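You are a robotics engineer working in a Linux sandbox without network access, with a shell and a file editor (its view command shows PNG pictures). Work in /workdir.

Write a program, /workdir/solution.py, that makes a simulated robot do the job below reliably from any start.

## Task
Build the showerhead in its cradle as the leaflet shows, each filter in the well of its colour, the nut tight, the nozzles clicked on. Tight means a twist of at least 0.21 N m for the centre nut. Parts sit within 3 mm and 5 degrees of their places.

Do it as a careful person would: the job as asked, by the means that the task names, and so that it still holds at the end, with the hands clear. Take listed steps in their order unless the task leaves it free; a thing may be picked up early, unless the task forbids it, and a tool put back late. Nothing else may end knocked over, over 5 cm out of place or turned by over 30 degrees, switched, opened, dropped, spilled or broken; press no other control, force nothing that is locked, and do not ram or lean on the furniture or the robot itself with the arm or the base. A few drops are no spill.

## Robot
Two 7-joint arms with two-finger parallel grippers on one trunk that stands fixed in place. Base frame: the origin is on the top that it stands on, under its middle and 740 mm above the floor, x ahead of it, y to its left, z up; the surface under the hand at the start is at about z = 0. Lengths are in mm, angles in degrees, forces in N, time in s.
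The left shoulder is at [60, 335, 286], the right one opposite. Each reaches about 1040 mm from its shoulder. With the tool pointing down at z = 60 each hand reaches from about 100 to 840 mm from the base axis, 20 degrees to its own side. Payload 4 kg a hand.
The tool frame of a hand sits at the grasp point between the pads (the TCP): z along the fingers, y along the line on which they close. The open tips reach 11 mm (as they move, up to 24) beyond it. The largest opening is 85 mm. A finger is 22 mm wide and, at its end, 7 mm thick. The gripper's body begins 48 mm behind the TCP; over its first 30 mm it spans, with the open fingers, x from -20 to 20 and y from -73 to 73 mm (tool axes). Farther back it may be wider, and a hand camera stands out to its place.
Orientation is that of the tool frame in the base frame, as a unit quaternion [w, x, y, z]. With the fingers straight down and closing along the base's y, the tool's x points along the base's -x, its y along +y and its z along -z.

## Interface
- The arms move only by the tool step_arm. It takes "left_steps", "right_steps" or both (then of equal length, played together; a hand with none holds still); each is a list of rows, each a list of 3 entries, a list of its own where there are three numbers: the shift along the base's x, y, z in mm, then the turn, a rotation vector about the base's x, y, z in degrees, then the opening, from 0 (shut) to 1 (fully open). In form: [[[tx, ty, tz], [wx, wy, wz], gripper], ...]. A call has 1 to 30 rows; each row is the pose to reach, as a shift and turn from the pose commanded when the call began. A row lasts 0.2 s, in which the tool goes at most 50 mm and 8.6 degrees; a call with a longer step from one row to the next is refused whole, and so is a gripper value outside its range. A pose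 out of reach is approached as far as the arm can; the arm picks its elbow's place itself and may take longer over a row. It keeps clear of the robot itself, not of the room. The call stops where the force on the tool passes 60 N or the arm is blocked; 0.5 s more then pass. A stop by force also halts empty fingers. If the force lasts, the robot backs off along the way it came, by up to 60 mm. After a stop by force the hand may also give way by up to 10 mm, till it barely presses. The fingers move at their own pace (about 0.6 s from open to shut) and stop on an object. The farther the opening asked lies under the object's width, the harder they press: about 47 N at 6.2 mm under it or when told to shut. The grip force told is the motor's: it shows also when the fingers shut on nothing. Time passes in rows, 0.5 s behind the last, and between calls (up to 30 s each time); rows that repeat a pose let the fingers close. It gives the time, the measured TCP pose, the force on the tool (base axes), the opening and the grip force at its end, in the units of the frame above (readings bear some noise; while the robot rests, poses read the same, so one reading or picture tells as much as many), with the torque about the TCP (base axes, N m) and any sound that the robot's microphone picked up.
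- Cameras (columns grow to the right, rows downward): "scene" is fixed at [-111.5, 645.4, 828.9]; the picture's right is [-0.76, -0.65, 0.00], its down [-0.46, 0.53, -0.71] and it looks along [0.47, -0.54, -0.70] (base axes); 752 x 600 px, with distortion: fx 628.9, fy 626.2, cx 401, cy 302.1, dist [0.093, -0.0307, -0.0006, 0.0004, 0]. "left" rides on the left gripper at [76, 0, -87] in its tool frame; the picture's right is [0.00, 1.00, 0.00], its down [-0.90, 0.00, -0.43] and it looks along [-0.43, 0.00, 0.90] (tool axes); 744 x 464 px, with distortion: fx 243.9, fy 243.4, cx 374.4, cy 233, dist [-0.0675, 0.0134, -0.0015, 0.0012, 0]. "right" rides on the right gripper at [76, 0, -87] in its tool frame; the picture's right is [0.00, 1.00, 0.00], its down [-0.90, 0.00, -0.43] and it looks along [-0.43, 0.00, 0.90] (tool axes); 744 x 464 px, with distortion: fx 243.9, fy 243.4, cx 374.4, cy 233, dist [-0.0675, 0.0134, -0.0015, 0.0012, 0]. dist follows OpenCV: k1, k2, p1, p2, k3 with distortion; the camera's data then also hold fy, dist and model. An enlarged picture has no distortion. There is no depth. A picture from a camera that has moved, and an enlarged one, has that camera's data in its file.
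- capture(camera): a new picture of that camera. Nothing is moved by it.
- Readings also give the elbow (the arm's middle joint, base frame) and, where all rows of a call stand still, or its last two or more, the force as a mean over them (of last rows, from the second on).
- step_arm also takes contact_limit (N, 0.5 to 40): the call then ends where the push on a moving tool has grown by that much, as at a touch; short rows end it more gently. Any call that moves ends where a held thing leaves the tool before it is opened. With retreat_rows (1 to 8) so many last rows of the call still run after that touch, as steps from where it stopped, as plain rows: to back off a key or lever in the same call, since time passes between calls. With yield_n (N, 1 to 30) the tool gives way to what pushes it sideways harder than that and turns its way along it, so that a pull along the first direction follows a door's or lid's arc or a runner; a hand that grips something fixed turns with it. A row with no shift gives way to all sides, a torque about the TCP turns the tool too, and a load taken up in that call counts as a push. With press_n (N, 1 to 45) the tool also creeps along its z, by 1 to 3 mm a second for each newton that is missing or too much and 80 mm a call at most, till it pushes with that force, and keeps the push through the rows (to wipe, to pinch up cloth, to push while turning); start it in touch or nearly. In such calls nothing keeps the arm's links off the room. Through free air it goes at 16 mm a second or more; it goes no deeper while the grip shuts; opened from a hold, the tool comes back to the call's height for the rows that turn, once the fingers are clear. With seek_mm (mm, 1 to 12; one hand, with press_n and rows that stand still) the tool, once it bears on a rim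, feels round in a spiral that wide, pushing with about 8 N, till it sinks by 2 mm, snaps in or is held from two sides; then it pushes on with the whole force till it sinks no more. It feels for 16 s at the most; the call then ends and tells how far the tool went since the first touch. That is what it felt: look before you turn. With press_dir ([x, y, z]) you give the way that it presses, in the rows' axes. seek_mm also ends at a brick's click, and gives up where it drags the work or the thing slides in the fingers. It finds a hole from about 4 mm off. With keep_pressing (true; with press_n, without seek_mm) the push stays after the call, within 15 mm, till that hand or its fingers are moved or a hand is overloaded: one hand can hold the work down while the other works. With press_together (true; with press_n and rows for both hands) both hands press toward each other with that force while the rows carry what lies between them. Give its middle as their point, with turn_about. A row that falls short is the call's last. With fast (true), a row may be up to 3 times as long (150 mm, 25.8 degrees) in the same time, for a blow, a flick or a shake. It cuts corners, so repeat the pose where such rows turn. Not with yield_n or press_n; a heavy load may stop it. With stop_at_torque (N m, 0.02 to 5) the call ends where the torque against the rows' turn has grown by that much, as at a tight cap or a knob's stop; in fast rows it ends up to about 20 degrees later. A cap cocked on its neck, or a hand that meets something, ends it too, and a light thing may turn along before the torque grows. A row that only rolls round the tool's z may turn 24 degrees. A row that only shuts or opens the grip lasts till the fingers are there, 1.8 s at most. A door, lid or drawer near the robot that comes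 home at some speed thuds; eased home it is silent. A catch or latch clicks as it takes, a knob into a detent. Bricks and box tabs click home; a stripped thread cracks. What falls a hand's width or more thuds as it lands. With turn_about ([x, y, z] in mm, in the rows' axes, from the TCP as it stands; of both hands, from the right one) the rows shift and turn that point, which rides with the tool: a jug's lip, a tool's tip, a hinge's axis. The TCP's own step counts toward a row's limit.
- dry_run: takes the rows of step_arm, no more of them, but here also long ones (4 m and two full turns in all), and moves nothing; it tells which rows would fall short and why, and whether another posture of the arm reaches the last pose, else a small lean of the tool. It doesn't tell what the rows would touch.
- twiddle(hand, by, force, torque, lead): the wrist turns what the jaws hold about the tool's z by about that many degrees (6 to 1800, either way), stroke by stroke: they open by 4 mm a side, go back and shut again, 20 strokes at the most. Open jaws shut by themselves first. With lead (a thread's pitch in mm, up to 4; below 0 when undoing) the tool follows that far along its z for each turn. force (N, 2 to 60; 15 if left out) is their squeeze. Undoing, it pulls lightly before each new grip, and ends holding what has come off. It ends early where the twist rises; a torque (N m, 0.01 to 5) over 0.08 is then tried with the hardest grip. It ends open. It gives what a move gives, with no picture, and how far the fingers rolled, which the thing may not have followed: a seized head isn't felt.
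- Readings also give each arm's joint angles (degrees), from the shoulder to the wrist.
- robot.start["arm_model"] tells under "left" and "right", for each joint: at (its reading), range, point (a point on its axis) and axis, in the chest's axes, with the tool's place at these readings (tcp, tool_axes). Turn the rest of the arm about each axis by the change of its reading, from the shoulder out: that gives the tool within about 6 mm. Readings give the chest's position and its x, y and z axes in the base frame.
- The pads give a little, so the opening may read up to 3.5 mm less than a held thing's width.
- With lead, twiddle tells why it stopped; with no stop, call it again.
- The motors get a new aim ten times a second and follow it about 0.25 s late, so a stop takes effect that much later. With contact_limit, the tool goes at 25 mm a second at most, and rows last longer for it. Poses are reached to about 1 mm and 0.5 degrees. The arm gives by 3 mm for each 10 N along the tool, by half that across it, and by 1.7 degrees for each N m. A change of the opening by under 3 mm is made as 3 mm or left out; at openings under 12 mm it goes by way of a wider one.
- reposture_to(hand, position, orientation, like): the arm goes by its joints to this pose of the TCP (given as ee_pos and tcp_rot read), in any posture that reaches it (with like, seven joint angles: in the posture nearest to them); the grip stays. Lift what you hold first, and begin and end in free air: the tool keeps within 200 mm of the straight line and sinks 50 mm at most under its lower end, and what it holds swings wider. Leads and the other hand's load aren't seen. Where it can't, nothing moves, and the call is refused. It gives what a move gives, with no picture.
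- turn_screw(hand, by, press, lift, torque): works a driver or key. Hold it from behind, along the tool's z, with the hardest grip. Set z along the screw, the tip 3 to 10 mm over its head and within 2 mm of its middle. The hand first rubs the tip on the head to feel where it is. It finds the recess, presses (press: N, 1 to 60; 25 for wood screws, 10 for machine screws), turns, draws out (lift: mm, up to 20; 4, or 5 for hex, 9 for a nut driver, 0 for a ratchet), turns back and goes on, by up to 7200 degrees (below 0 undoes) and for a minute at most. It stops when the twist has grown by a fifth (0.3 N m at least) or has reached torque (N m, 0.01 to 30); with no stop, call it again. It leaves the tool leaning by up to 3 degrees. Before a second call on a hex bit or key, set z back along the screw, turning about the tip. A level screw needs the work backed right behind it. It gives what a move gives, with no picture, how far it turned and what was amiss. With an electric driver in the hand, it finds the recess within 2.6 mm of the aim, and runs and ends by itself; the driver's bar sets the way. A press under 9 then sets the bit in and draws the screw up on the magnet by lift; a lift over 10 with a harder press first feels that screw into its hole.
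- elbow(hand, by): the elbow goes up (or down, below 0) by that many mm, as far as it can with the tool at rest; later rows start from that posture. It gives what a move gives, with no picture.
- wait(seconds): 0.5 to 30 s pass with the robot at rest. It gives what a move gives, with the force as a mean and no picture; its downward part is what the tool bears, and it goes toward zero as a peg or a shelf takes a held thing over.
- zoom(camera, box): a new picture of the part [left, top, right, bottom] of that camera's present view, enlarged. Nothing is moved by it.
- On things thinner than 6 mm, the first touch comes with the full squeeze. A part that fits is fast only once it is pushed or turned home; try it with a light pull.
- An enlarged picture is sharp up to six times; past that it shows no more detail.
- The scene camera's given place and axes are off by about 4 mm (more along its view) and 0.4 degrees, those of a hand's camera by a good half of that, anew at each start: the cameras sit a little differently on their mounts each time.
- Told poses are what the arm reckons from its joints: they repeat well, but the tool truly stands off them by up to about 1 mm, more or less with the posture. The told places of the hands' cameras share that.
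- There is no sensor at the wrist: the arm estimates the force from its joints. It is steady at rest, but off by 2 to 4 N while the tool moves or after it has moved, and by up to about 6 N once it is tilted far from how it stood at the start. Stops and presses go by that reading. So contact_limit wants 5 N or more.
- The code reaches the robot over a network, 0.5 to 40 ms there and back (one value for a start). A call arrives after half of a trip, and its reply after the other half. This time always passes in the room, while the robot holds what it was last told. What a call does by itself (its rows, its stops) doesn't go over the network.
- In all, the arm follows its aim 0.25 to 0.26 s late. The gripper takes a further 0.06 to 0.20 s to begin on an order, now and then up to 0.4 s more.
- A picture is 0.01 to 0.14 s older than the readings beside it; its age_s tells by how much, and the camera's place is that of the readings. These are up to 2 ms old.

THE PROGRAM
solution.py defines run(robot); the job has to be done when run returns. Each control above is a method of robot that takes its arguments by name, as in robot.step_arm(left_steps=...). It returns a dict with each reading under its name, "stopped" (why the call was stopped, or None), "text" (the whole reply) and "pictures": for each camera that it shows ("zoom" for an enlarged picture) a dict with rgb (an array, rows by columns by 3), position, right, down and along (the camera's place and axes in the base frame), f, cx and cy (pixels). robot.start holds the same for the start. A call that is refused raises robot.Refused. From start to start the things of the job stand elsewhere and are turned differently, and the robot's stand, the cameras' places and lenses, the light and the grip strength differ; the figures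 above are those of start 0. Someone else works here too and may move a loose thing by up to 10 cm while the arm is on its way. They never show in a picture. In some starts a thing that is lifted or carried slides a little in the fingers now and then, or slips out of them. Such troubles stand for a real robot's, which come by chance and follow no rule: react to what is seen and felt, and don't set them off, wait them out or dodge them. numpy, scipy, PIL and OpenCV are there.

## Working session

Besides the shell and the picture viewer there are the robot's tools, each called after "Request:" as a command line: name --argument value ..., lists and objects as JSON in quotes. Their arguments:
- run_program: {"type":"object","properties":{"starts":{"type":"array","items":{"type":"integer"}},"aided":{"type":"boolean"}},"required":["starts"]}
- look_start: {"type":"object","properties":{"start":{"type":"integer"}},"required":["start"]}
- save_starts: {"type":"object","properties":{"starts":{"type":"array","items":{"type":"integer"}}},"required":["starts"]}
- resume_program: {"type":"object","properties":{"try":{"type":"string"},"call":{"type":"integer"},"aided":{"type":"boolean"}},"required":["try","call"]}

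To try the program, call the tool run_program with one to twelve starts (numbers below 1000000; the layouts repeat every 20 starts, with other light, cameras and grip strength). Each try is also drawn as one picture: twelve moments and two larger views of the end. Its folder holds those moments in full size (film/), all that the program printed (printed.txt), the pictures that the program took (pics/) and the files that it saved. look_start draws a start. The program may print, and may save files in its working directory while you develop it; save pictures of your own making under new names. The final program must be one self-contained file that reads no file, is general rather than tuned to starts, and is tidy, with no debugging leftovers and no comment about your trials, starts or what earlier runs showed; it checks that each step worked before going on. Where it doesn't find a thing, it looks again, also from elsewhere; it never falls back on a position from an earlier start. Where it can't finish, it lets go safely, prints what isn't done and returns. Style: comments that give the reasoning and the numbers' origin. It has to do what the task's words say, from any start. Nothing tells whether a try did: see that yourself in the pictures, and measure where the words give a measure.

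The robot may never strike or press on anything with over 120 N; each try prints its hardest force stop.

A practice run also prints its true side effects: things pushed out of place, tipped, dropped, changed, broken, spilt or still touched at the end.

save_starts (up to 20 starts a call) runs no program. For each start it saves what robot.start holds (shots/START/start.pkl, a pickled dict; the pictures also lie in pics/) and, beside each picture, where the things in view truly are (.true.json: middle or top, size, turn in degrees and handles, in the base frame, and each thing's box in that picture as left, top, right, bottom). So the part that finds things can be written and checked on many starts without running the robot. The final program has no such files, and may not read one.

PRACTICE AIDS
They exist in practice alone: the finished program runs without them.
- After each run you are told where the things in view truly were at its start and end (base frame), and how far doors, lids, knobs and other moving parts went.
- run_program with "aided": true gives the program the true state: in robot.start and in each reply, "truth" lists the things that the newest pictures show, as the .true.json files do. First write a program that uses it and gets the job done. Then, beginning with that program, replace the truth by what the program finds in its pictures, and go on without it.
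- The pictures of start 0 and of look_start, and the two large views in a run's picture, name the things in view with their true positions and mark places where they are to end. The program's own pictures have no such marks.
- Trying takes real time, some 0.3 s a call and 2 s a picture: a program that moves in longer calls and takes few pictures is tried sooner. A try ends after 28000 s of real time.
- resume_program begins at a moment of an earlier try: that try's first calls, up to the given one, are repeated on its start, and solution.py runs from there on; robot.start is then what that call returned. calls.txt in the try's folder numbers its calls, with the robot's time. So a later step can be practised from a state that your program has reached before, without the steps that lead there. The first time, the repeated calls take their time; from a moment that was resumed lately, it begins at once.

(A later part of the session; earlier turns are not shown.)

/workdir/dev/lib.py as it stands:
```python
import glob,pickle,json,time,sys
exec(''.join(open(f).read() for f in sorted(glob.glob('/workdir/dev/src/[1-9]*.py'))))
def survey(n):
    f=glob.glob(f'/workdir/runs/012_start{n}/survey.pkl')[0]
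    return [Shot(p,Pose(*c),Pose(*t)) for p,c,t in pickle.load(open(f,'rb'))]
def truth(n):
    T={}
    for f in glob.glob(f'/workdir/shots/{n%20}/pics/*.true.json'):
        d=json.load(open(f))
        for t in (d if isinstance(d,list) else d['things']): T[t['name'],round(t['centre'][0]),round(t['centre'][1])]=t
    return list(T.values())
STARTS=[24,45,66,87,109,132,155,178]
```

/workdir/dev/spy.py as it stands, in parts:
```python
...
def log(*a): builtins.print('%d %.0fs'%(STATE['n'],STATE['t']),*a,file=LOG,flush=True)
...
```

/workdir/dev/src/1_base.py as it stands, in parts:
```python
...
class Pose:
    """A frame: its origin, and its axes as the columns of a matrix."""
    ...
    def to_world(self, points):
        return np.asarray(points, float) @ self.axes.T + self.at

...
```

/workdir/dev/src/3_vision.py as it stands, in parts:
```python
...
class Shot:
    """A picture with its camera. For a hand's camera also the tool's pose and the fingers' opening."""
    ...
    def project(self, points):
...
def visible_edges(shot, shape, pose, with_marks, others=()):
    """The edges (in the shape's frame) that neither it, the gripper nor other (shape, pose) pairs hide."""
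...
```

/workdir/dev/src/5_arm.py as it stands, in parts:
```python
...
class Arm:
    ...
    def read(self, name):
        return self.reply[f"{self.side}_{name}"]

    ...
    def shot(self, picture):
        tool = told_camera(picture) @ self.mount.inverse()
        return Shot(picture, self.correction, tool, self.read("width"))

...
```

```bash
        for (rank, spot), heading in itertools.product(enumerate(self.free_spots(shape.radius)), range(0, 360, 20)):
            poses = [resting(spot + UP * height, heading) for height in (12, 0)]
            gap = clearance(obstacles, poses[1], part.kind.width + 14, shape, arm.grip)
            if gap > 3 and all(map(arm.in_range, poses)):
                options.append(Option(rank + max(0, 12 - gap) + self.effort(arm, poses[1]), arm, poses, arm.opening))
        goal = self.begin_best(options, "a free spot on the table").poses[1]
        spot = (goal @ arm.grip).to_world(shape.middle) * [1, 1, 0]
        with contextlib.suppress(Setback):  # a part that cannot be made out is set down by feel
            self.measure_grip()
        if arm.part:
            arm.touch(resting(spot - 6 * UP, heading_of(goal)) if not part.kind.squeeze else resting(spot, heading_of(goal)), 7)
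            part.pose = arm.measured() @ arm.grip
            part.pose = part.pose.shifted(-UP * part.pose.to_world(shape.points)[:, 2].min())
            self.let_go(14)

    def let_go(self, play):
        """Opens by that much and backs off for a look."""
        arm = self.arm
        arm.set_opening(arm.part.kind.width + play)
        arm.part = None
        arm.move(arm.aim @ Pose(-UP * LOOK_BACK), step=12)

EOF
cat > dev/src/8_build.py <<'EOF'

# --------------------------------------------------------------------------------- assembly

NUT_PITCH = 1.25  # an M8 stud
NUT_TORQUE = 0.32  # the 0.21 N m asked for, with a margin for the wrist's estimate
# The leaflet shows the handle midway between two nozzles; the nut drags the plate back by about 7 degrees as it bites.
PLATE_TURN = 30.0 + 7.0
FIRM_PUSH = 40.0  # the most that a guarded move allows; its late stop adds some 6 N


@dataclass(eq=False)
class Seat:
    """Where a part belongs."""
    kind: Kind
    carrier: Shape  # BODY or PLATE
    at: np.ndarray  # the part's underside, in the carrier's frame
    entry: float  # how far over that the part meets the post, well or spigot
    sticks: float = 0.0  # how far over it a light push leaves the part, for it has to be pressed or screwed on
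    filled: bool = False


class Builder(Handler):
    """Puts the parts on their seats."""

    def __init__(self, robot):
        super().__init__(robot)
        self.steps = []

    def build(self):
        self.survey()
        if self.room.body is None:
            raise Stuck("the showerhead's body is nowhere to be seen")
        wells = self.read_wells()
        self.steps = [[Seat(POST_SEAL, BODY, UP * BOWL_FLOOR, POST_TOP - BOWL_FLOOR, 50)],
                      [Seat(kind, BODY, wells[kind.colour], 8.6) for kind in FILTERS],
                      [Seat(DIFFUSER_DISC, BODY, UP * 42, POST_TOP - 42)],
                      [Seat(SPRAY_PLATE, BODY, UP * BOWL_RIM, POST_TOP - BOWL_RIM)],
                      [Seat(CENTRE_NUT, PLATE, UP * PLATE.height, 10, 7.5)],
                      [Seat(NOZZLES, PLATE, spigot, 7, 5.7) for spigot in SPIGOTS]]
        for seats in self.steps:
            for seat in seats:
                self.fill(seat)

    def read_wells(self):
        """Which well has which colour."""
        for height in (150, 200, 120):
            arm = self.begin_best(self.view_options(self.room.body.at, height), "the bowl").arm
            with contextlib.suppress(Setback):
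                body, shot = self.measure_carrier(BODY), arm.zoom(self.room.body.at + UP * 25, 60)
                rim = np.array([polar(14.5, angle, 8.6) for angle in range(0, 360, 10)])
                wells = {colour_name(shot, body.to_world(well + rim)): well for well in WELLS}
                if set(wells) == {kind.colour for kind in FILTERS}:
                    return wells
        raise Stuck("the wells' colours cannot be told apart")

    def fill(self, seat):
        """Brings a part onto the seat, and starts over after each setback."""
        for _ in range(12):
            try:
                self.take(seat.kind)
                part = self.arm.part
                target = self.insert(seat)
                if target is None:
                    self.set_down()
                    continue
                finish = {POST_SEAL: self.push_seal, CENTRE_NUT: self.screw_nut, NOZZLES: self.click_nozzle}
                finish.get(seat.kind, self.release)(target)
                self.confirm(part, target)
                seat.filled = True
                return
            except Setback as setback:
                print(f"{seat.kind.name}: {setback}; trying again")
                self.recover()
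        raise Stuck(f"the {seat.kind.name} would not go onto its seat")

    def recover(self):
        """Leaves the working hand empty and clear of things."""
        arm = self.arm
        with contextlib.suppress(Setback):
            if arm.aim.at[2] < 130:
                arm.move(arm.aim @ Pose(-UP * 30), step=12)
        with contextlib.suppress(Setback):
            if arm.part:
                self.measure_grip()
        for _ in range(3):
            with contextlib.suppress(Setback):
                if arm.part:
                    self.set_down()
            if arm.part and not arm.holds():
                arm.part.pose = arm.measured() @ arm.grip
                self.lose(arm.part, "has slipped")
                arm.part = None
        if arm.part:
            raise Stuck(f"the {arm.part.kind.name} cannot be set down")

    def measure_carrier(self, shape):
        """The body or the plate as this hand's camera sees it, so that the hand's own errors drop out."""
        room, arm = self.room, self.arm
        plate = next(part for part in room.parts if part.kind is SPRAY_PLATE) if shape is PLATE else None
        pose = plate.pose if plate else room.body
        others = [pair for pair in room.solids(pose.at) if pair[0] is not shape]
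        shot = arm.zoom(pose.to_world(shape.middle), 66)
        guesses = [pose @ Pose(axes=turn(z=angle)) for angle in (span(15, 5) if plate else [0])]
        fit = fit_shape(shot, shape, guesses, grid(span(5, 1), span(5, 1), [0]), [9, 9, 1, 0.3, 0.3, 9], others)
        if fit.quality < 0.4:
            raise Setback("the showerhead cannot be made out")
        if plate:
            plate.pose = fit.pose
        else:
            room.body = fit.pose
        return fit.pose

    def seat_pose(self, seat, carrier):
        return Pose(carrier.to_world(seat.at), turn(z=carrier.yaw + PLATE_TURN))

    def holding(self, target, heading, height):
        """The tool's pose that holds the part upright, that high over the target, at about that heading."""
        arm = self.arm
        axes = tool_axes(heading)
        axes = shortest_turn(axes @ arm.grip.axes[:, 2], UP) @ axes
        if arm.part.kind is SPRAY_PLATE:
            axes = turn(z=wrap(target.yaw - Pose(axes=axes @ arm.grip.axes).yaw, PLATE.period)) @ axes
        return Pose(target.at + UP * height - axes @ arm.grip.at, axes)

    def held_straight(self):
        """Whether the part sits so in the fingers that they stay clear of what is round its seat."""
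        arm = self.arm
        kind = arm.part.kind
        if kind.two_ended and arm.grip.tilt < 90:
            arm.grip = kind.shape.turned_over(arm.grip)
        tips = arm.grip.to_local(UP * 24)
        return arm.grip.tilt > 172 and norm(tips[:2]) < 3.5 and -2.2 < tips[2] - kind.tips < 5

    def insert(self, seat):
        """Lowers the held part onto its seat, as far as a light push takes it.

        Returns the seat's pose, or None if the part has to be taken anew first.
        """
        arm, room, shape = self.arm, self.room, seat.kind.shape
        if not self.held_straight():
            return None
        carrier = room.body if seat.carrier is BODY else next(part.pose for part in room.parts if part.kind is SPRAY_PLATE)
        target, obstacles = self.seat_pose(seat, carrier), room.obstacles(arm.part)
        # Off the middle there is room for the fingers only along the circle of wells or spigots.
        outward = bearing(target.at - carrier.at)
        headings = [outward, outward + 180] if norm(seat.at[:2]) else bearing(target.at - arm.shoulder) + span(90, 30)
        options = []
        for heading in headings:
            poses = [self.holding(target, heading, height) for height in (seat.entry + 12, 0)]
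            if seat.kind.ledge:  # a disc would hide the bowl, so the hand stops short with the camera over it
                poses.insert(0, Pose([*(target.at - polar(95, heading_of(poses[0])))[:2], 150], poses[0].axes))
            gap = clearance(obstacles, poses[-1], seat.kind.width + 5)
            options.append(Option(self.effort(arm, poses[0]) + 3 * max(0, 1.5 - gap), arm, poses, arm.opening))
        heading = heading_of(self.begin_best(options, "the showerhead").poses[0])
        for attempt in range(3):
            self.measure_grip()
            if not self.held_straight():
                return None
            if attempt == 0 or not seat.kind.ledge:
                target = self.seat_pose(seat, self.measure_carrier(seat.carrier))
            if seat.kind.ledge:
                arm.move(self.holding(target, heading, seat.entry + 12))
                self.measure_grip()
            arm.move_exactly(self.holding(target, heading, seat.entry + 2.5))
            if seat.kind.squeeze:  # too soft a grip to feel anything with
                arm.touch(self.holding(target, heading, seat.sticks - 4), 8)
                return target
            arm.touch(self.holding(target, heading, seat.sticks - 6), 8)
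            if (arm.measured() @ arm.grip).at[2] - target.at[2] < seat.sticks + 1.5:
                return target
            arm.move(self.holding(target, heading, seat.entry + 12), step=8)
        return None

    # What each part needs once it is on its seat

    def release(self, target):
        self.let_go(5)

    def push_down(self, top, opening):
        """Pushes firmly with the finger tips on what has its top at that point when it is home."""
        arm = self.arm
        arm.opening = opening
        over = Pose([*top[:2], arm.aim.at[2]], tool_axes(heading_of(arm.aim)))
        arm.follow([over] * 3)
        arm.move_exactly(over)
        arm.touch(Pose(top + UP * 20, over.axes), 8, 5)
        arm.touch(Pose(top - UP * 6, over.axes), FIRM_PUSH, 2)  # 30 mm deep: the arm gives by 18 under this push

    def push_seal(self, target):
        """The seal binds on the post, so the tips straddle the post (12 mm) and slide it down from above."""
        arm = self.arm
        part = arm.part
        self.let_go(8)
        fit = self.look_at(part, target.shifted(UP * 48), span(20, 1))
        part.pose = fit.pose
        if fit.quality < 0.4 or norm((fit.pose.at - target.at)[:2]) > 3:
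            raise self.lose(part, "did not go over the post")
        self.push_down(target.at + UP * SEAL.height, 15)
        arm.move(Pose(target.at + UP * 110, arm.aim.axes), step=12)
        arm.set_opening(50)

    def screw_nut(self, target):
        """Runs the nut down its six turns of thread and tightens it."""
        arm = self.arm
        part = arm.part
        for _ in range(6):
            arm.reply = self.robot.twiddle(hand=arm.side, by=800, force=20, torque=NUT_TORQUE, lead=NUT_PITCH)
            arm.aim, arm.opening, arm.part = arm.measured(), arm.read("width"), None
            stopped = arm.reply["stopped"] or ""
            fit = self.look_at(part, target.shifted(UP * 4), span(6, 1))
            part.pose = fit.pose
            if "torque asked" in stopped:
                arm.move(arm.aim.shifted(UP * LOOK_BACK), step=12)
                return
        raise Setback("the nut did not come tight")

    def click_nozzle(self, target):
        """Presses the nozzle on as it is held; if the fingers slide down it before it snaps, then from above."""
        arm = self.arm
        part = arm.part
        arm.touch(arm.aim.shifted(-UP * 36), FIRM_PUSH, 2)
        snapped = bool(arm.reply.get("heard"))
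        self.let_go(7)
        if not snapped:
            fit = self.look_at(part, target.shifted(UP * 3), span(4, 1))
            part.pose = fit.pose
            if fit.quality < 0.4 or norm((fit.pose.at - target.at)[:2]) > 2 or fit.pose.tilt > 10:
                raise self.lose(part, "missed its spigot")
            self.push_down(target.at + UP * NOZZLE.height, 0)
            arm.move(arm.aim.shifted(UP * 33), step=12)
            arm.set_opening(40)

    def look_at(self, part, pose, heights):
        """Fits a part that should stand upright at about that pose, or higher by one of the heights."""
        shape = part.kind.shape
        shot = self.arm.zoom(pose.to_world(shape.middle), shape.radius + 10 + max(heights))
        others = self.room.solids(pose.at, part)
        return fit_shape(shot, shape, [pose], grid(span(1, 1), span(1, 1), heights), [1, 1, 3, 2, 2, 9], others)

    def confirm(self, part, target):
        fit = self.look_at(part, target, span(4, 1))
        part.pose = fit.pose if fit.quality > 0.4 else target
        if fit.quality < 0.4 or norm(fit.pose.at - target.at) > 2.5 or fit.pose.tilt > 4.5:
            raise self.lose(part, "does not sit on its seat")
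        part.seated = True

    def finish(self):
        """Lets go of anything still held, as low as can be, and takes both hands away."""
        with contextlib.suppress(Setback, Stuck):
            self.recover()
        for arm in (self.arm, *self.arms):
            with contextlib.suppress(Setback):
                if not arm.is_at(arm.rest, 20, 10):
                    self.travel(arm, arm.rest)


def run(robot):
    builder = Builder(robot)
    try:
        builder.build()
        print("The showerhead is built.")
    except (Setback, Stuck, robot.Refused) as trouble:
        left = [seat.kind.name for seats in builder.steps for seat in seats if not seat.filled]
        print(f"Stopped, because {trouble}. Not fitted: {', '.join(left) or 'any part'}.")
    builder.finish()
EOF
python3 - <<'EOF'
p='/workdir/dev/src/1_base.py'; s=open(p).read()
s=s.replace("import itertools\n","import contextlib\nimport itertools\n").replace("from scipy.spatial.transform","from scipy.spatial import cKDTree\nfrom scipy.spatial.transform")
s=s.replace('''tried again."""
''','''tried again."""


class Stuck(Exception):
    """The job cannot be finished."""
''')
s=s.replace('''def wrap(''','''def shortest_turn(first, second):
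    """The turn that takes one unit vector to another."""
    axis = np.cross(first, second)
    if norm(axis) < 1e-6:
        axis = 1e-6 * unit(np.cross(first, [0.6, 0.8, 0.0]))
    return turn(*unit(axis) * np.degrees(np.arctan2(norm(axis), np.dot(first, second))))


def wrap(''')
open(p,'w').write(s)
p='/workdir/dev/src/5_arm.py'; s=open(p).read()
a=s.index("    def move_exactly"); b=s.index("    def touch")
s=s[:a]+'''    def move_exactly(self, goal, within=0.35):
        """A move ends up to 1 mm off, and differently each time: repeats it until it is close sideways."""
        for _ in range(5):
            if self.is_at(goal, 1.2, 0.8) and norm(goal.to_local(self.measured().at)[:2]) < within:
                break
            self.move(goal, step=10)

'''+s[b:]
s=s.replace('''        for goal in goals:
            swing =''','''        for goal in goals:
            if goal is not goals[-1] and norm(goal.at - here.at) < 0.1 and np.allclose(goal.axes, here.axes):
                continue
            swing =''')
open(p,'w').write(s)
p='/workdir/dev/src/6_room.py'; s=open(p).read()
s=s.replace('''        self.tall = np.zeros((0, 3))
''','''        self.blocked, self.tall = ~self.free, np.zeros((0, 3))
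''').replace('''    def loose(self''','''    def is_free(self, point):
        index = np.round((point - self.cells[0, 0])[:2] / self.CELL).astype(int)
        return (index >= 0).all() and (index < self.blocked.shape).all() and not self.blocked[tuple(index)]

    def loose(self''')
open(p,'w').write(s)
EOF
cat > dev/spy.py <<'EOF'

# ======== development logging (not part of the final program)
import pickle, time, sys, builtins
LOG=open('log.txt','w'); STATE={'t':0,'n':0,'k':0}
def log(*a): builtins.print('%d %.0fs'%(STATE['n'],STATE['t']),*a,file=LOG,flush=True)
def print(*a): builtins.print(*a); log('PRINT',*a)
CALLS=open('trace.txt','w')
class Proxy:
    def __init__(s,r): s._r=r; s.start=r.start; s.Refused=r.Refused
    def __getattr__(s,name):
        f=getattr(s._r,name)
        def call(**kw):
            r=f(**kw); STATE['n']+=1; STATE['t']=r.get('t') or STATE['t']
            h=kw.get('hand') or ('left' if 'left_steps' in kw else 'right' if 'right_steps' in kw else None)
            a={k:(v if not k.endswith('steps') else (len(v),np.round(v[-1][0],1).tolist(),np.round(v[-1][1],1).tolist(),round(v[-1][2]*85,1))) for k,v in kw.items()}
            extra=[l for l in r['text'].split('\n') if not l.startswith(('left_','right_','chest','t:','stops so')) and 'joints allow' not in l] if name not in('zoom','capture') else ''
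            builtins.print(STATE['n'],name,a,'->',*([r.get('t')]+[r.get(h+'_'+k) for k in('ee_pos','wrist_force','width','grasp_force','joint angles')] if h and 't' in r else []),extra,file=CALLS,flush=True)
            if r.get('heard'): log('HEARD',r['heard'])
            if name=='twiddle': log('twiddle',r['stopped'],r.get('fingers rolled'),r.get(h+'_ee_pos'),r.get(h+'_torque'))
            if 'contact_limit' in kw: log('touch',kw['contact_limit'],(r['stopped'] or '')[:60],r.get(h+'_ee_pos'),r.get(h+'_width'))
            return r
        return call
def _save(shot):
    if not hasattr(shot,'name'):
        shot.name='s%04d'%STATE['n']
        d={k:(v if not isinstance(v,Pose) else (v.at,v.axes)) for k,v in shot.__dict__.items() if k not in('tones','_blurred','rgb')}
        d['jpg']=cv2.imencode('.jpg',shot.rgb,[cv2.IMWRITE_JPEG_QUALITY,97,cv2.IMWRITE_JPEG_SAMPLING_FACTOR,cv2.IMWRITE_JPEG_SAMPLING_FACTOR_444])[1]
        pickle.dump(('shot',d),SHOTS); SHOTS.flush()
    return shot.name
SHOTS=open('shots.pkl','wb')
NAMES={id(v):k for k,v in list(globals().items()) if isinstance(v,Shape)}
def _logged(fn):
    def g(shot,shape,*a,**k):
        t0=time.process_time(); f=fn(shot,shape,*a,**k); fr=sys._getframe(1)
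        while fr.f_code.co_name in('<genexpr>','<dictcomp>','<listcomp>','best_of'): fr=fr.f_back
        who=fr.f_code.co_name
        if who!='recognise':
            n=_save(shot); pickle.dump(('fit',n,who,NAMES[id(shape)],f.pose.at,f.pose.axes,f.quality),SHOTS); SHOTS.flush()
            x=''
            if who=='measure_grip': gp=shot.tool.inverse()@f.pose; x='grip %s swing %.1f'%(gp.at.round(1),np.degrees(np.arctan2(gp.axes[0,2],-gp.axes[2,2])))
            log(' fit',n,who,NAMES[id(shape)],f.pose.at.round(1),'tilt %.1f yaw %.1f q %.2f'%(f.pose.tilt,f.pose.yaw,f.quality),x,'(%.1fs)'%(time.process_time()-t0))
        return f
    return g
fit_shape=_logged(fit_shape); recognise=_logged(recognise)
_cn=colour_name
def colour_name(shot,points):
    c=_cn(shot,points); r,g,b=np.median(sample(shot.tones,shot.project(points)),0); log('  colour',c,'r-g %.2f b-g %.2f g %.0f'%(r-g,b-g,np.exp(g)-25),sys._getframe(2).f_code.co_name); return c
def _traced(cls,name):
    fn=getattr(cls,name)
    def g(self,*a,**k):
        t0=time.process_time()
        if name not in('begin_best','calibrate'): log(name,*[getattr(x,'name',None) or getattr(x,'side',None) or getattr(getattr(x,'kind',None),'name','') for x in a])
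        try: r=fn(self,*a,**k)
        except Setback as e: log('  setback in',name,e); raise
        if name=='begin_best': log('  chose',a[1],r.arm.side,'cost %.1f lean %d head %.0f open %.0f'%(r.cost,r.lean,heading_of(r.poses[-1]),r.opening),r.poses[-1].at.round(0),'failed',sum(o.cost==np.inf for o in a[0]),'(%.1fs)'%(time.process_time()-t0))
        if name=='calibrate': log('calibrated',self.calibrated,self.correction.at.round(2).tolist(),turn_vector(self.correction.axes).round(2).tolist())
        if name=='survey':
            im=np.uint8(np.dstack([self.room.free*255,~self.room.blocked*255,self.room.free*255])); cv2.imwrite('map.png',im[::-1,::-1])
            log('FOUND',[(p.kind.name,p.pose.at.round(0).tolist()) for p in self.room.parts],self.room.body and (self.room.body.at.round(1),round(self.room.body.yaw,1)))
        if name in('fill','survey','read_wells'): _snapshot(self)
        return r
    setattr(cls,name,g)
def _snapshot(b):
    P=lambda p:p and (p.at,p.axes); r=b.room
    pickle.dump(dict(parts=[(KINDS.index(p.kind),P(p.pose),p.seated) for p in r.parts],body=P(r.body),free=np.packbits(r.free),blocked=np.packbits(r.blocked),tall=r.tall.astype(np.float16),on_table=r.on_table,corr=[P(a.correction) for a in b.arms],arm=b.arms.index(b.arm)),open('state%d.pkl'%STATE['n'],'wb'))
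for _n in('survey','look_over','begin_best','take','set_down'): _traced(Handler,_n)
for _n in('fill','insert','confirm','recover','push_down','read_wells'): _traced(Builder,_n)
_traced(Arm,'calibrate')
_run=run
def run(robot):
    pickle.dump(robot.start,open('start.pkl','wb'))
    _run(Proxy(robot))
EOF
cat > dev/mk.sh <<'EOF'
#!/bin/sh
cd /workdir; cat dev/src/[1-9]*.py "$@" > solution.py; python3 -c "import ast;ast.parse(open('solution.py').read())"
EOF
chmod +x dev/mk.sh; dev/mk.sh dev/spy.py; python3 -m pyflakes solution.py 2>/dev/null | head; wc -l solution.py; df -h /workdir | tail -1; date
```

```text
1519 solution.py
/dev/vda        252G  2.0G   80G   3% /
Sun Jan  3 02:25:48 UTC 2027
```

Request:
run_program --starts '[24]'

```text
start 24: the program ran to its end; ended at 1075 s after 401 calls; force stops 0; side effects: none; picture: runs/013_start24/film.png
truly, at the start (base frame, mm): post seal middle [247.0, -63.0, 12.0], turned -13.0 degrees; cotton filter middle [229.0, 243.0, 12.0], turned 110.0 degrees; carbon filter middle [305.0, 284.0, 12.0], turned 53.0 degrees; citrus filter middle [162.0, 149.0, 12.0], turned 20.0 degrees; mineral filter middle [139.0, 274.0, 12.0], turned 93.0 degrees; diffuser disc middle [221.0, 462.0, 8.0], turned -157.0 degrees; spray plate middle [441.0, -141.0, 18.0], turned -81.0 degrees; nozzle middle [81.0, 62.0, 8.0], turned 113.0 degrees; nozzle middle [103.0, -31.0, 8.0], turned -33.0 degrees; nozzle middle [136.0, -127.0, 8.0], turned -135.0 degrees; nozzle middle [386.0, -4.0, 8.0], turned -62.0 degrees; nozzle middle [231.0, -190.0, 8.0], turned 112.0 degrees; nozzle middle [62.0, -149.0, 8.0], turned -30.0 degrees; centre nut middle [364.0, 250.0, 8.0], turned 168.0 degrees; showerhead body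 middle [344.0, 100.0, 48.0], turned -90.0 degrees; shower leaflet middle [637.0, 353.0, 133.0], turned -82.0 degrees
truly, at the end (base frame, mm): post seal middle [274.0, -38.0, 47.0], turned 72.0 degrees; cotton filter middle [229.0, 243.0, 12.0], turned 110.0 degrees; carbon filter middle [305.0, 284.0, 12.0], turned 53.0 degrees; citrus filter middle [162.0, 149.0, 12.0], turned 20.0 degrees; mineral filter middle [139.0, 274.0, 12.0], turned 93.0 degrees; diffuser disc middle [221.0, 462.0, 8.0], turned -157.0 degrees; spray plate middle [441.0, -141.0, 18.0], turned -81.0 degrees; nozzle middle [81.0, 62.0, 8.0], turned 113.0 degrees; nozzle middle [103.0, -31.0, 8.0], turned -33.0 degrees; nozzle middle [136.0, -127.0, 8.0], turned -135.0 degrees; nozzle middle [388.0, -2.0, 8.0], turned -62.0 degrees; nozzle middle [231.0, -190.0, 8.0], turned 112.0 degrees; nozzle middle [62.0, -149.0, 8.0], turned -30.0 degrees; centre nut middle [364.0, 250.0, 8.0], turned 168.0 degrees; shower leaflet middle [637.0, 353.0, 133.0], turned -82.0 degrees
post seal: the post seal does not sit on its seat; trying again
post seal: the post seal is no longer where it was; trying again
post seal: the showerhead cannot be made out; trying again
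post seal: the post seal is no longer where it was; trying again
post seal: the post seal is no longer where it was; trying again
post seal: the post seal is no longer where it was; trying again
Stopped, because the post seal is nowhere to be seen. Not fitted: post seal, cotton filter, carbon filter, citrus filter, mineral filter, diffuser disc, spray plate, centre nut, nozzle, nozzle, nozzle, nozzle, nozzle, nozzle.
```

```bash
cd /workdir; cat >> dev/lib.py <<'EOF'
def load(run):
    shots,fits={},[]
    f=open(glob.glob(f'/workdir/runs/{run}*/shots.pkl')[0],'rb')
    while True:
        try: e=pickle.load(f)
        except Exception: break
        if e[0]=='shot': shots[e[1]['name']]=e[1]
        else: fits.append(e[1:])
    return shots,fits
def mkshot(d):
    s=Shot.__new__(Shot); s.__dict__.update(d); s.rgb=cv2.imdecode(d['jpg'],1); s.camera=Pose(*d['camera']); s.tool=Pose(*d['tool'])
    s.tones=np.log(s.rgb.astype(np.float32)+25); s._blurred={}; return s
def draw(s,items,label=''):
    im=s.rgb.copy()
    for shape,pose in items:
        pts,_=visible_edges(s,shape,pose,True)
        for u in s.project(pose.to_world(pts)): cv2.circle(im,tuple(int(v) for v in u*16),20,(255,0,0),-1,cv2.LINE_AA,4)
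    cv2.putText(im,label,(4,22),0,.75,(255,255,0),2,cv2.LINE_AA); return im
def sheet(ims,cols,w,out='/tmp/m.png'):
    ims=[cv2.resize(i,(w,int(w*.624)),interpolation=cv2.INTER_AREA) for i in ims]
    while len(ims)%cols: ims.append(ims[0]*0)
    cv2.imwrite(out,np.vstack([np.hstack(ims[i:i+cols]) for i in range(0,len(ims),cols)])[...,::-1])
EOF
cat > dev/see.py <<'EOF'
# see.py run cols width shot...
exec(open('/workdir/dev/lib.py').read())
shots,fits=load(sys.argv[1]); ims=[]
for n in sys.argv[4:]:
    n='s%04d'%int(n); f=max((f for f in fits if f[0]==n),key=lambda f:f[-1])
    ims.append(draw(mkshot(shots[n]),[(globals()[f[2]],Pose(f[3],f[4]))],'%s %s %s %.2f'%(n,f[1],f[2],f[5])))
sheet(ims,int(sys.argv[2]),int(sys.argv[3]))
EOF
grep -v -E "identify .* q 0\.[0-3]" runs/013_start24/log.txt | cut -c1-170 | head -110
```

```text
0 0s survey
0 0s look_over left
1 0s calibrated True [0.02, 0.82, -2.47] [0.0, 0.03, 0.08]
3 0s  fit s0003 identify PLATE [ 4.409e+02 -1.411e+02  3.000e-01] tilt 0.1 yaw -20.7 q 0.75  (0.6s)
3 0s   colour white r-g 0.15 b-g -0.09 g 97 identify
4 0s  fit s0004 identify FILTER [ 3.851e+02 -1.000e-01  2.260e+01] tilt 180.0 yaw 162.2 q 0.40  (0.2s)
4 0s  fit s0004 identify NOZZLE [ 3.858e+02 -4.300e+00 -2.000e-01] tilt 0.0 yaw -2.1 q 0.94  (0.1s)
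4 0s   colour teal r-g -0.57 b-g -0.01 g 83 identify
5 0s  fit s0005 identify NUT [304.8 287.   -1.5] tilt 0.0 yaw 0.0 q 0.51  (0.1s)
5 0s  fit s0005 identify SEAL [303.6 283.3  -1.6] tilt 0.1 yaw -0.0 q 0.43  (0.1s)
5 0s  fit s0005 identify FILTER [ 3.044e+02  2.840e+02 -1.000e-01] tilt 0.0 yaw 7.1 q 0.94  (0.2s)
5 0s   colour black r-g 0.02 b-g 0.01 g 53 identify
6 0s  fit s0006 identify NOZZLE [ 231.6 -190.    -0.3] tilt 0.0 yaw -8.4 q 0.96  (0.2s)
6 0s   colour teal r-g -0.46 b-g -0.00 g 81 identify
7 0s  fit s0007 identify SEAL [248.2 -62.5  25.1] tilt 179.9 yaw -179.9 q 0.89  (0.1s)
7 0s   colour blue r-g -0.18 b-g 0.44 g 71 identify
8 0s  fit s0008 identify NUT [364.3 250.5  -1.2] tilt 0.0 yaw -0.0 q 0.91  (0.1s)
8 0s   colour black r-g 0.23 b-g -0.33 g 45 identify
9 0s  fit s0009 identify NOZZLE [468.7 111.1   8.5] tilt 90.0 yaw 169.6 q 0.40  (0.4s)
9 0s  fit s0009 identify FILTER [452.  112.3  13.7] tilt 90.0 yaw -176.7 q 0.46  (0.5s)
10 0s  fit s0010 identify NOZZLE [408.7  97.5   8.5] tilt 90.1 yaw -0.9 q 0.47  (0.4s)
10 0s  fit s0010 identify FILTER [417.9  87.7  13.6] tilt 90.0 yaw -6.6 q 0.51  (0.4s)
10 0s look_over right
11 0s calibrated True [-1.66, 0.34, -1.81] [-0.01, 0.03, 0.03]
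19 30s look_over left
21 30s  fit s0021 identify DIFFUSER [220.2 462.   -0.9] tilt 0.1 yaw 0.0 q 0.66  (0.1s)
21 30s   colour black r-g 0.25 b-g -0.25 g 64 identify
22 30s  fit s0022 identify BODY [269.7 100.1  -0.8] tilt 0.1 yaw 0.2 q 0.81  (2.8s)
24 30s  fit s0024 identify NOZZLE [  63.2 -148.6    0.8] tilt 0.0 yaw -30.2 q 0.97  (0.2s)
24 30s  fit s0024 identify FILTER [  69.1 -141.2   22.6] tilt 180.0 yaw -178.6 q 0.40  (0.1s)
24 30s   colour teal r-g -0.50 b-g -0.03 g 84 identify
25 30s  fit s0025 identify NOZZLE [ 136.7 -126.2    1.2] tilt 0.0 yaw -15.0 q 0.96  (0.2s)
25 30s  fit s0025 identify FILTER [ 141.5 -120.1   22.3] tilt 179.9 yaw 167.8 q 0.40  (0.1s)
25 30s   colour teal r-g -0.50 b-g -0.02 g 73 identify
26 30s  fit s0026 identify NOZZLE [81.8 61.7  1. ] tilt 0.0 yaw -6.4 q 0.93  (0.1s)
26 30s   colour teal r-g -0.60 b-g 0.00 g 82 identify
27 30s  fit s0027 identify NOZZLE [104.1 -30.2   1.2] tilt 0.0 yaw 27.6 q 0.93  (0.1s)
27 30s   colour teal r-g -0.58 b-g 0.02 g 104 identify
28 30s  fit s0028 identify FILTER [139.  273.4  25.1] tilt 180.0 yaw -177.4 q 0.92  (0.2s)
28 30s   colour green r-g -0.36 b-g -0.46 g 125 identify
29 30s  fit s0029 identify FILTER [229.3 242.7  25.2] tilt 180.0 yaw 156.2 q 0.89  (0.2s)
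29 30s   colour white r-g 0.02 b-g -0.03 g 185 identify
30 30s  fit s0030 identify FILTER [162.2 149.3   1.2] tilt 0.0 yaw 20.3 q 0.94  (0.2s)
30 30s   colour orange r-g 0.49 b-g -0.47 g 100 identify
31 42s look_over left
33 44s look_over right
35 47s look_over right
36 47s FOUND [('spray plate', [441.0, -141.0, 0.0]), ('nozzle', [386.0, -4.0, -0.0]), ('carbon filter', [304.0, 284.0, -0.0]), ('nozzle', [232.0, -190.0, -0.0]), ('post s
36 47s read_wells
38 51s   chose the bowl left cost 0.2 lean 0 head -45 open 85 [241. 128. 150.] failed 0 (0.0s)
39 51s  fit s0039 measure_carrier BODY [270.  100.3  -0.4] tilt 0.1 yaw 0.1 q 0.88  (0.4s)
40 51s   colour black r-g 0.02 b-g -0.00 g 33 g
40 51s   colour orange r-g 0.45 b-g -0.35 g 94 g
40 51s   colour green r-g -0.28 b-g -0.33 g 117 g
40 51s   colour white r-g 0.02 b-g -0.03 g 161 g
40 51s fill post seal
40 51s take post seal
42 54s   chose the post seal left cost 0.1 lean 0 head -60 open 40 [248. -62.  37.] failed 0 (0.0s)
43 54s  fit s0043 take SEAL [247.5 -63.2  24.3] tilt 179.9 yaw -179.1 q 0.85  (0.1s)
43 54s   colour blue r-g -0.21 b-g 0.45 g 71 take
45 57s touch 10  [247.5, -63.2, 36.1] 40.4
47 60s insert post seal
49 62s   chose the showerhead left cost 13.6 lean 0 head -48 open 18 [270. 100.  54.] failed 0 (0.1s)
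50 62s  fit s0050 measure_grip SEAL [268.9  99.9  94.9] tilt 0.1 yaw -167.2 q 0.52 grip [ 0.   0.7 35.9] swing -0.4 (0.1s)
50 62s  fit s0050 measure_grip SEAL [265.1 104.5  82.5] tilt 6.2 yaw -174.8 q 0.47 grip [-5.9  0.5 48.4] swing -6.4 (0.9s)
50 62s set_down
52 65s   chose a free spot on the table left cost 0.0 lean 0 head -60 open 18 [276. -50.  48.] failed 0 (0.0s)
53 65s  fit s0053 measure_grip SEAL [269.5 -40.   11.7] tilt 0.9 yaw 171.3 q 0.44 grip [-5.8  0.5 48.3] swing -6.6 (0.1s)
53 65s  fit s0053 measure_grip SEAL [260.  -23.2  13.9] tilt 40.8 yaw -179.8 q 0.35 grip [-25.3   0.4  48.3] swing 34.5 (1.0s)
53 65s take post seal
55 68s   chose a place to look from left cost 0.4 lean 0 head -45 open 85 [241. -12. 190.] failed 0 (0.0s)
55 68s look_over left
57 68s  fit s0057 identify SEAL [271.2 -36.   10.5] tilt 90.0 yaw 118.8 q 0.79  (0.5s)
57 68s   colour blue r-g -0.09 b-g 0.37 g 41 identify
61 83s   chose the post seal right cost 102.1 lean 45 head -61 open 40 [253. -13.  27.] failed 0 (0.1s)
62 83s  fit s0062 take SEAL [271.  -35.5  10.4] tilt 90.0 yaw -150.1 q 0.91  (0.1s)
62 83s   colour blue r-g -0.09 b-g 0.29 g 26 take
64 86s touch 10  [252.2, -10.4, 29.4] 40.8
71 92s insert post seal
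71 92s set_down
73 96s   chose a free spot on the table right cost 3.8 lean 0 head -60 open 18 [258. -55.  29.] failed 0 (0.1s)
74 96s  fit s0074 measure_grip SEAL [249.8 -38.7  11.4] tilt 0.2 yaw 136.4 q 0.63 grip [ 9.1 -0.7 33.8] swing -44.9 (0.1s)
75 98s touch 7  [257.9, -56.0, 31.1] 19.6
77 100s take post seal
79 105s   chose the post seal right cost 0.8 lean 0 head 0 open 40 [250. -41.  36.] failed 0 (0.1s)
80 105s  fit s0080 take SEAL [248.8 -40.6   0.3] tilt 0.1 yaw 133.6 q 0.89  (0.1s)
80 105s   colour blue r-g -0.18 b-g 0.42 g 71 take
82 107s touch 10  [248.8, -40.5, 35.9] 40.4
84 110s insert post seal
86 112s   chose the showerhead right cost 13.3 lean 0 head 34 open 18 [270. 100.  53.] failed 0 (0.1s)
87 112s  fit s0087 measure_grip SEAL [270.1 100.2  93.3] tilt 0.5 yaw 167.6 q 0.47 grip [-0.2  0.4 37.3] swing -0.4 (0.1s)
87 112s  fit s0087 measure_grip SEAL [269.6 101.3  92.4] tilt 4.3 yaw 171.3 q 0.42 grip [-0.  -0.7 38.2] swing -4.2 (0.8s)
88 112s  fit s0088 measure_carrier BODY [ 2.702e+02  1.002e+02 -2.000e-01] tilt 0.1 yaw -0.0 q 0.81  (0.4s)
94 120s touch 8 stopped in row 8 (right hand): the force on the tool changed [273.2, 101.8, 106.4] 20.8
97 122s  fit s0097 look_at SEAL [272.2 100.7  69.7] tilt 1.0 yaw 37.7 q 0.59  (0.1s)
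97 122s push_down  
104 129s touch 8 stopped in row 9 (right hand): the force on the tool changed [269.6, 99.6, 118.2] 15.1
105 131s touch 40.0 stopped in row 9 (right hand): the force on the tool changed [270.5, 101.3, 116.9] 15.6
107 133s confirm post seal 
108 133s  fit s0108 look_at SEAL [268.4 102.1  23.4] tilt 0.7 yaw 37.2 q 0.18  (0.1s)
108 133s   setback in confirm the post seal does not sit on its seat
108 133s PRINT post seal: the post seal does not sit on its seat; trying again
108 133s recover
109 135s take post seal
111 136s   chose a place to look from right cost 0.3 lean 0 head 45 open 85 [242.  72. 190.] failed 0 (0.0s)
111 136s look_over right
113 136s  fit s0113 identify SEAL [257.3  93.4  -4.5] tilt 23.8 yaw -7.1 q 0.66  (12.9s)
113 136s   colour blue r-g -0.19 b-g 0.42 g 29 identify
115 157s   chose the post seal right cost 77.2 lean 0 head -17 open 40 [272.  93.  28.] failed 0 (0.1s)
116 157s  fit s0116 take SEAL [249.9  85.1  -4. ] tilt 23.1 yaw -7.1 q 0.28  (0.1s)
```

```bash
cd /workdir && python3 dev/see.py 013 3 600 50 87 88 97 108 113; sed -n 88,107p runs/013_start24/trace.txt | cut -c1-200 | sed 's/\[[^][]*\] \[\]$//'; grep -A8 "seal_0pre" runs/009_start11/log.txt | cut -c1-150
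```

```text
88 zoom {'camera': 'right', 'box': [240, 138, 514, 308]} -> 
89 step_arm {'right_steps': (1, [2.7, 0.9, -6.9], [-2.6, 3.3, -0.1], 18.5)} -> 114.2 [272.6, 100.9, 123.9] [1.1, -0.4, 0.9] 19.2 3.9 
90 step_arm {'right_steps': (1, [0.1, 0.2, -0.1], [0.0, -0.0, -0.1], 18.5)} -> 115.0 [273.6, 101.6, 123.7] [0.6, -0.1, 0.6] 19.2 3.4 
91 step_arm {'right_steps': (1, [-0.2, -0.1, -0.1], [0.0, -0.0, -0.1], 18.5)} -> 115.7 [273.5, 101.7, 123.5] [0.6, -0.8, 0.3] 19.2 4.0 
92 step_arm {'right_steps': (1, [-0.2, -0.1, -0.0], [-0.0, -0.0, 0.1], 18.5)} -> 116.4 [272.1, 101.4, 123.7] [0.1, -0.1, 0.5] 19.2 3.6 
93 step_arm {'right_steps': (1, [0.2, 0.0, -0.1], [-0.0, -0.0, 0.1], 18.5)} -> 117.1 [272.7, 101.3, 123.4] [0.1, 0.0, 0.5] 19.2 3.0 
94 step_arm {'right_steps': (8, [0.0, 0.0, -21.5], [-0.0, -0.0, 0.1], 18.5), 'contact_limit': 8} -> 119.5 [273.2, 101.8, 106.4] [0.1, 0.4, 1.6] 20.8 10.0 [40.1, 44.7, -38.1, 90.4, 27.6, 58.9, -52.5] [
95 step_arm {'right_steps': (2, [0.0, 0.0, 0.0], [0.0, 0.0, 0.0], 30.0)} -> 120.6 [273.2, 101.8, 106.3] [0.2, 0.8, 1.0] 30.4 0.0 
96 step_arm {'right_steps': (4, [2.7, 2.1, 44.9], [0.0, 0.0, 0.0], 30.0)} -> 121.9 [275.9, 102.8, 151.7] [0.6, 0.8, -0.3] 30.4 0.1 
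97 zoom {'camera': 'right', 'box': [287, 179, 461, 288]} -> 
98 step_arm {'right_steps': (3, [-5.7, -3.4, 0.0], [2.7, -3.4, 0.0], 15.0)} -> 123.2 [269.4, 99.9, 151.9] [0.1, 0.4, 0.5] 15.1 0.0 
99 step_arm {'right_steps': (1, [0.2, 0.1, -0.1], [0.1, 0.1, -0.1], 15.0)} -> 123.9 [269.5, 99.8, 151.7] [0.1, 0.4, 0.4] 15.1 0.2 
100 step_arm {'right_steps': (1, [0.2, 0.1, -0.1], [0.1, 0.1, -0.1], 15.0)} -> 124.6 [270.1, 100.8, 151.7] [-0.1, -0.1, 0.5] 15.1 0.0 
101 step_arm {'right_steps': (1, [0.0, -0.2, -0.1], [-0.0, -0.1, 0.1], 15.0)} -> 125.3 [270.0, 100.6, 151.6] [-0.1, -0.1, 0.6] 15.1 0.0 
102 step_arm {'right_steps': (1, [0.1, -0.1, -0.1], [0.0, -0.1, 0.1], 15.0)} -> 126.1 [270.9, 100.1, 150.4] [-0.2, 0.3, 0.4] 15.1 0.1 
103 step_arm {'right_steps': (1, [-0.2, 0.0, 0.3], [0.0, -0.1, 0.1], 15.0)} -> 126.8 [270.2, 100.1, 151.0] [-0.1, -0.1, 0.5] 15.1 0.0 
104 step_arm {'right_steps': (18, [0.0, 0.0, -89.5], [0.0, 0.1, -0.1], 15.0), 'contact_limit': 8} -> 129.1 [269.6, 99.6, 118.2] [0.3, 0.1, 1.4] 15.1 0.0 [41.2, 40.4, -36.7, 95.0, 28.8, 54.3, -54.7] ["
105 step_arm {'right_steps': (28, [0.6, 0.6, -82.4], [0.0, 0.3, -0.2], 15.0), 'contact_limit': 40.0} -> 131.4 [270.5, 101.3, 116.9] [0.0, 0.7, 0.9] 15.6 0.1 [41.7, 40.5, -36.1, 94.8, 28.7, 54.1, -54.6
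106 step_arm {'right_steps': (1, [-0.3, -1.1, 10.9], [0.0, 0.0, 0.0], 15.0)} -> 132.1 [269.7, 98.8, 126.5] [1.1, 0.3, 0.1] 14.8 0.1 
107 step_arm {'right_steps': (2, [0.0, 0.0, 0.0], [0.0, 0.0, 0.0], 50.0)} -> 133.4 [269.8, 99.1, 126.5] [0.8, 0.7, 0.1] 49.6 0.1 
seal_0pre [238.27 161.35   0.41] tilt 0.1 yaw -4.6 q 0.88
  truth [238. 161.   0.] time 0.1
   t 22.2 [238.5, 161.6, 36.1] [-0.6, 0.8, -1.8] [-0.05, -0.24, 0.13] 20.4 1.4 []
seal_1held [319.44 -95.39 113.82] tilt 0.2 yaw -0.0 q 0.81
  grip [ 2.000e-02 -6.000e-02  3.584e+01] [ 0.003  0.007 -1.   ]
seal_2body [319.85 -49.74   0.  ] tilt 0.2 yaw -0.1 q 0.80
   t 30.2 [319.8, -49.5, 122.1] [-3.3, -0.2, -1.2] [0.15, -0.51, 0.12] 20.4 1.1 []
  tgt [319.9  -49.77  17.  ] [319.95 -49.79  35.84]
   t 36.0 [319.9, -49.8, 51.7] [-1.0, -0.6, -0.3] [0.11, -0.26, 0.21] 20.4 0.9 ["stopped in row 26 (right hand): the force on the tool changed by as m
```

View /tmp/m.png

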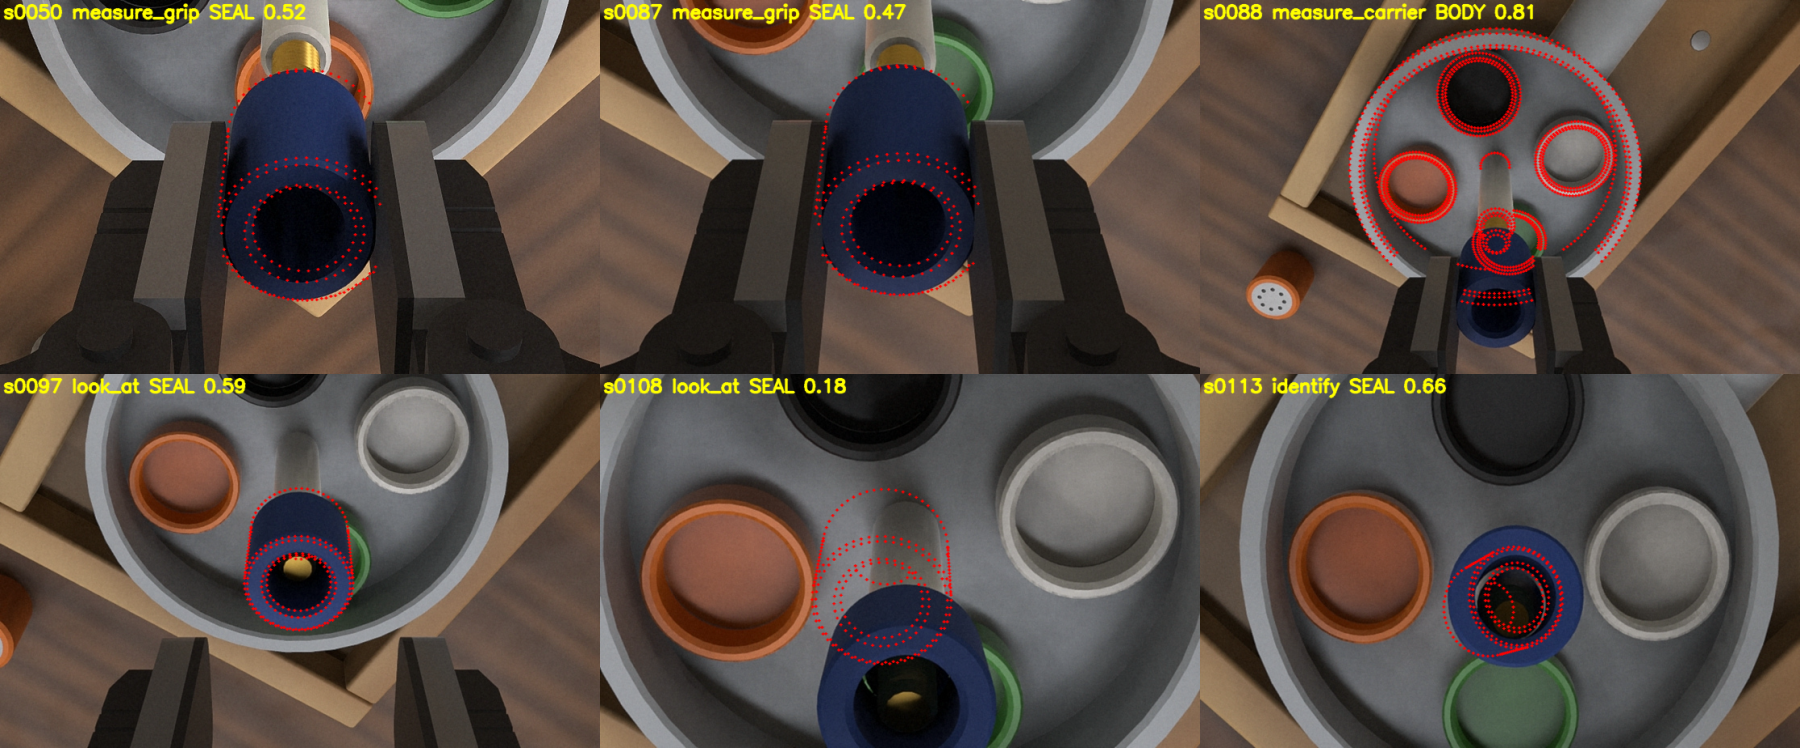

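```bash
cd /workdir && cat > dev/t5.py <<'EOF'
def run(robot):
    import pickle
    robot.start=pickle.load(open('/workdir/runs/013_start24/start.pkl','rb'))
    r=robot.wait(seconds=0.5); cmd=np.array(r['left_ee_pos']); f=open('log.txt','w')
    def go(rows,**k):
        nonlocal cmd
        r=robot.step_arm(left_steps=[[list(map(float,d)),[0,0,0],1] for d in rows],**k); cmd=cmd+rows[-1]
        f.write(' '.join('%.1f'%v for v in np.array(r['left_ee_pos'])-cmd)+' | ')
    for name,rows,k in (('zero',[[0,0,0]],{}),('0.05',[[0,0,-.05]],{}),('0.3',[[0,0,-.3]],{}),('1',[[0,0,-1]],{}),('4',[[0,0,-4]],{}),('4 in 0.2',[[0,0,-.2*i] for i in range(1,21)],{}),('4 limit',[[0,0,-4]],{'contact_limit':8}),('4+hold',[[0,0,-4]]*4,{})):
        f.write('\n'+name+': ')
        for i in range(10): go(rows,**k)
    f.close()
EOF
dev/mk.sh dev/t5.py
```

```text
(no output)
```

Request:
resume_program --try "013_start24" --call 1

```text
start 24: the program ran to its end; ended at 103 s after 81 calls; force stops 0; side effects: none; picture: runs/014_start24/film.png
truly, at the start (base frame, mm): post seal middle [247.0, -63.0, 12.0], turned -13.0 degrees; cotton filter middle [229.0, 243.0, 12.0], turned 110.0 degrees; carbon filter middle [305.0, 284.0, 12.0], turned 53.0 degrees; citrus filter middle [162.0, 149.0, 12.0], turned 20.0 degrees; mineral filter middle [139.0, 274.0, 12.0], turned 93.0 degrees; diffuser disc middle [221.0, 462.0, 8.0], turned -157.0 degrees; spray plate middle [441.0, -141.0, 18.0], turned -81.0 degrees; nozzle middle [81.0, 62.0, 8.0], turned 113.0 degrees; nozzle middle [103.0, -31.0, 8.0], turned -33.0 degrees; nozzle middle [136.0, -127.0, 8.0], turned -135.0 degrees; nozzle middle [386.0, -4.0, 8.0], turned -62.0 degrees; nozzle middle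 [231.0, -190.0, 8.0], turned 112.0 degrees; nozzle middle [62.0, -149.0, 8.0], turned -30.0 degrees; centre nut middle [364.0, 250.0, 8.0], turned 168.0 degrees; showerhead body middle [344.0, 100.0, 48.0], turned -90.0 degrees; shower leaflet middle [637.0, 353.0, 133.0], turned -82.0 degrees
truly, at the end (base frame, mm): post seal middle [247.0, -63.0, 12.0], turned -13.0 degrees; cotton filter middle [229.0, 243.0, 12.0], turned 110.0 degrees; carbon filter middle [305.0, 284.0, 12.0], turned 53.0 degrees; citrus filter middle [162.0, 149.0, 12.0], turned 20.0 degrees; mineral filter middle [139.0, 274.0, 12.0], turned 93.0 degrees; diffuser disc middle [221.0, 462.0, 8.0], turned -157.0 degrees; spray plate middle [441.0, -141.0, 18.0], turned -81.0 degrees; nozzle middle [81.0, 62.0, 8.0], turned 113.0 degrees; nozzle middle [103.0, -31.0, 8.0], turned -33.0 degrees; nozzle middle [136.0, -127.0, 8.0], turned -135.0 degrees; nozzle middle [386.0, -4.0, 8.0], turned -62.0 degrees; nozzle middle [231.0, -190.0, 8.0], turned 112.0 degrees; nozzle middle [62.0, -149.0, 8.0], turned -30.0 degrees; centre nut middle [364.0, 250.0, 8.0], turned 168.0 degrees; showerhead body middle [344.0, 100.0, 48.0], turned -90.0 degrees; shower leaflet middle [637.0, 353.0, 133.0], turned -82.0 degrees
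```

```bash
cd /workdir && cat runs/014*/log.txt
```

```text
zero: 0.0 0.0 0.0 | 0.0 0.0 0.0 | 0.0 0.0 0.0 | 0.0 0.0 0.0 | 0.0 0.0 0.0 | 0.0 0.0 0.0 | 0.0 0.0 0.0 | 0.0 0.0 0.0 | 0.0 0.0 0.0 | 0.0 0.0 0.0 | 
0.05: 0.0 0.0 0.1 | 0.0 0.0 0.1 | 0.0 0.0 0.2 | 0.0 0.0 0.2 | 0.0 0.0 0.3 | 0.0 0.0 0.3 | -0.2 0.1 -0.6 | -0.2 0.1 -0.6 | -0.2 0.1 -0.5 | -0.2 0.1 -0.5 | 
0.3: -0.2 0.1 -0.2 | -0.2 0.1 0.1 | -0.1 0.2 -0.7 | -0.1 0.2 -0.3 | -0.1 0.2 0.0 | 0.1 0.1 -0.7 | 0.1 0.1 -0.5 | 0.1 0.1 -0.1 | 0.1 0.1 0.2 | 0.1 -0.1 -0.6 | 
1: -0.1 0.2 -0.7 | 0.0 0.2 -0.8 | 0.0 0.1 -0.3 | -0.1 0.1 -0.3 | 0.0 0.4 -0.7 | -0.1 0.4 -0.9 | -0.1 0.3 -0.9 | 0.0 0.2 -0.4 | -0.1 0.2 -0.5 | -0.2 0.1 -0.5 | 
4: 0.0 0.2 -0.5 | 0.0 0.0 -0.4 | -0.3 0.2 -0.5 | -0.1 0.0 -0.5 | -0.2 0.1 -0.9 | -0.1 -0.1 -0.7 | -0.1 -0.2 -0.3 | 0.2 -0.2 -1.3 | -0.1 -0.1 -0.2 | 0.0 0.1 -0.4 | 
4 in 0.2: -0.1 -0.2 -0.8 | -0.3 0.1 -0.9 | -0.2 -0.1 0.3 | -0.1 0.2 -0.3 | -0.2 0.1 -0.5 | -0.3 0.1 -0.8 | -0.2 0.2 -0.8 | -0.4 0.2 0.0 | -0.3 0.3 -0.2 | -0.3 0.2 -0.4 | 
4 limit: -0.6 0.5 -0.8 | 0.3 -0.4 -0.3 | -0.4 0.3 -0.9 | 0.0 -0.2 -0.2 | 0.3 -0.2 -0.7 | -0.2 0.1 -0.7 | 0.1 0.0 -0.3 | 0.0 -0.3 -0.4 | -0.5 0.4 -0.9 | 0.0 0.1 -1.0 | 
4+hold: 0.1 -0.1 -0.8 | -0.4 0.5 -0.3 | 0.0 0.3 -0.7 | 0.1 0.1 -0.9 | -0.3 0.5 -0.5 | 0.0 0.3 -0.2 | -0.1 0.3 -0.3 | 0.2 0.2 -0.2 | 0.1 0.3 -0.7 | 0.0 0.1 -0.6 | 
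```

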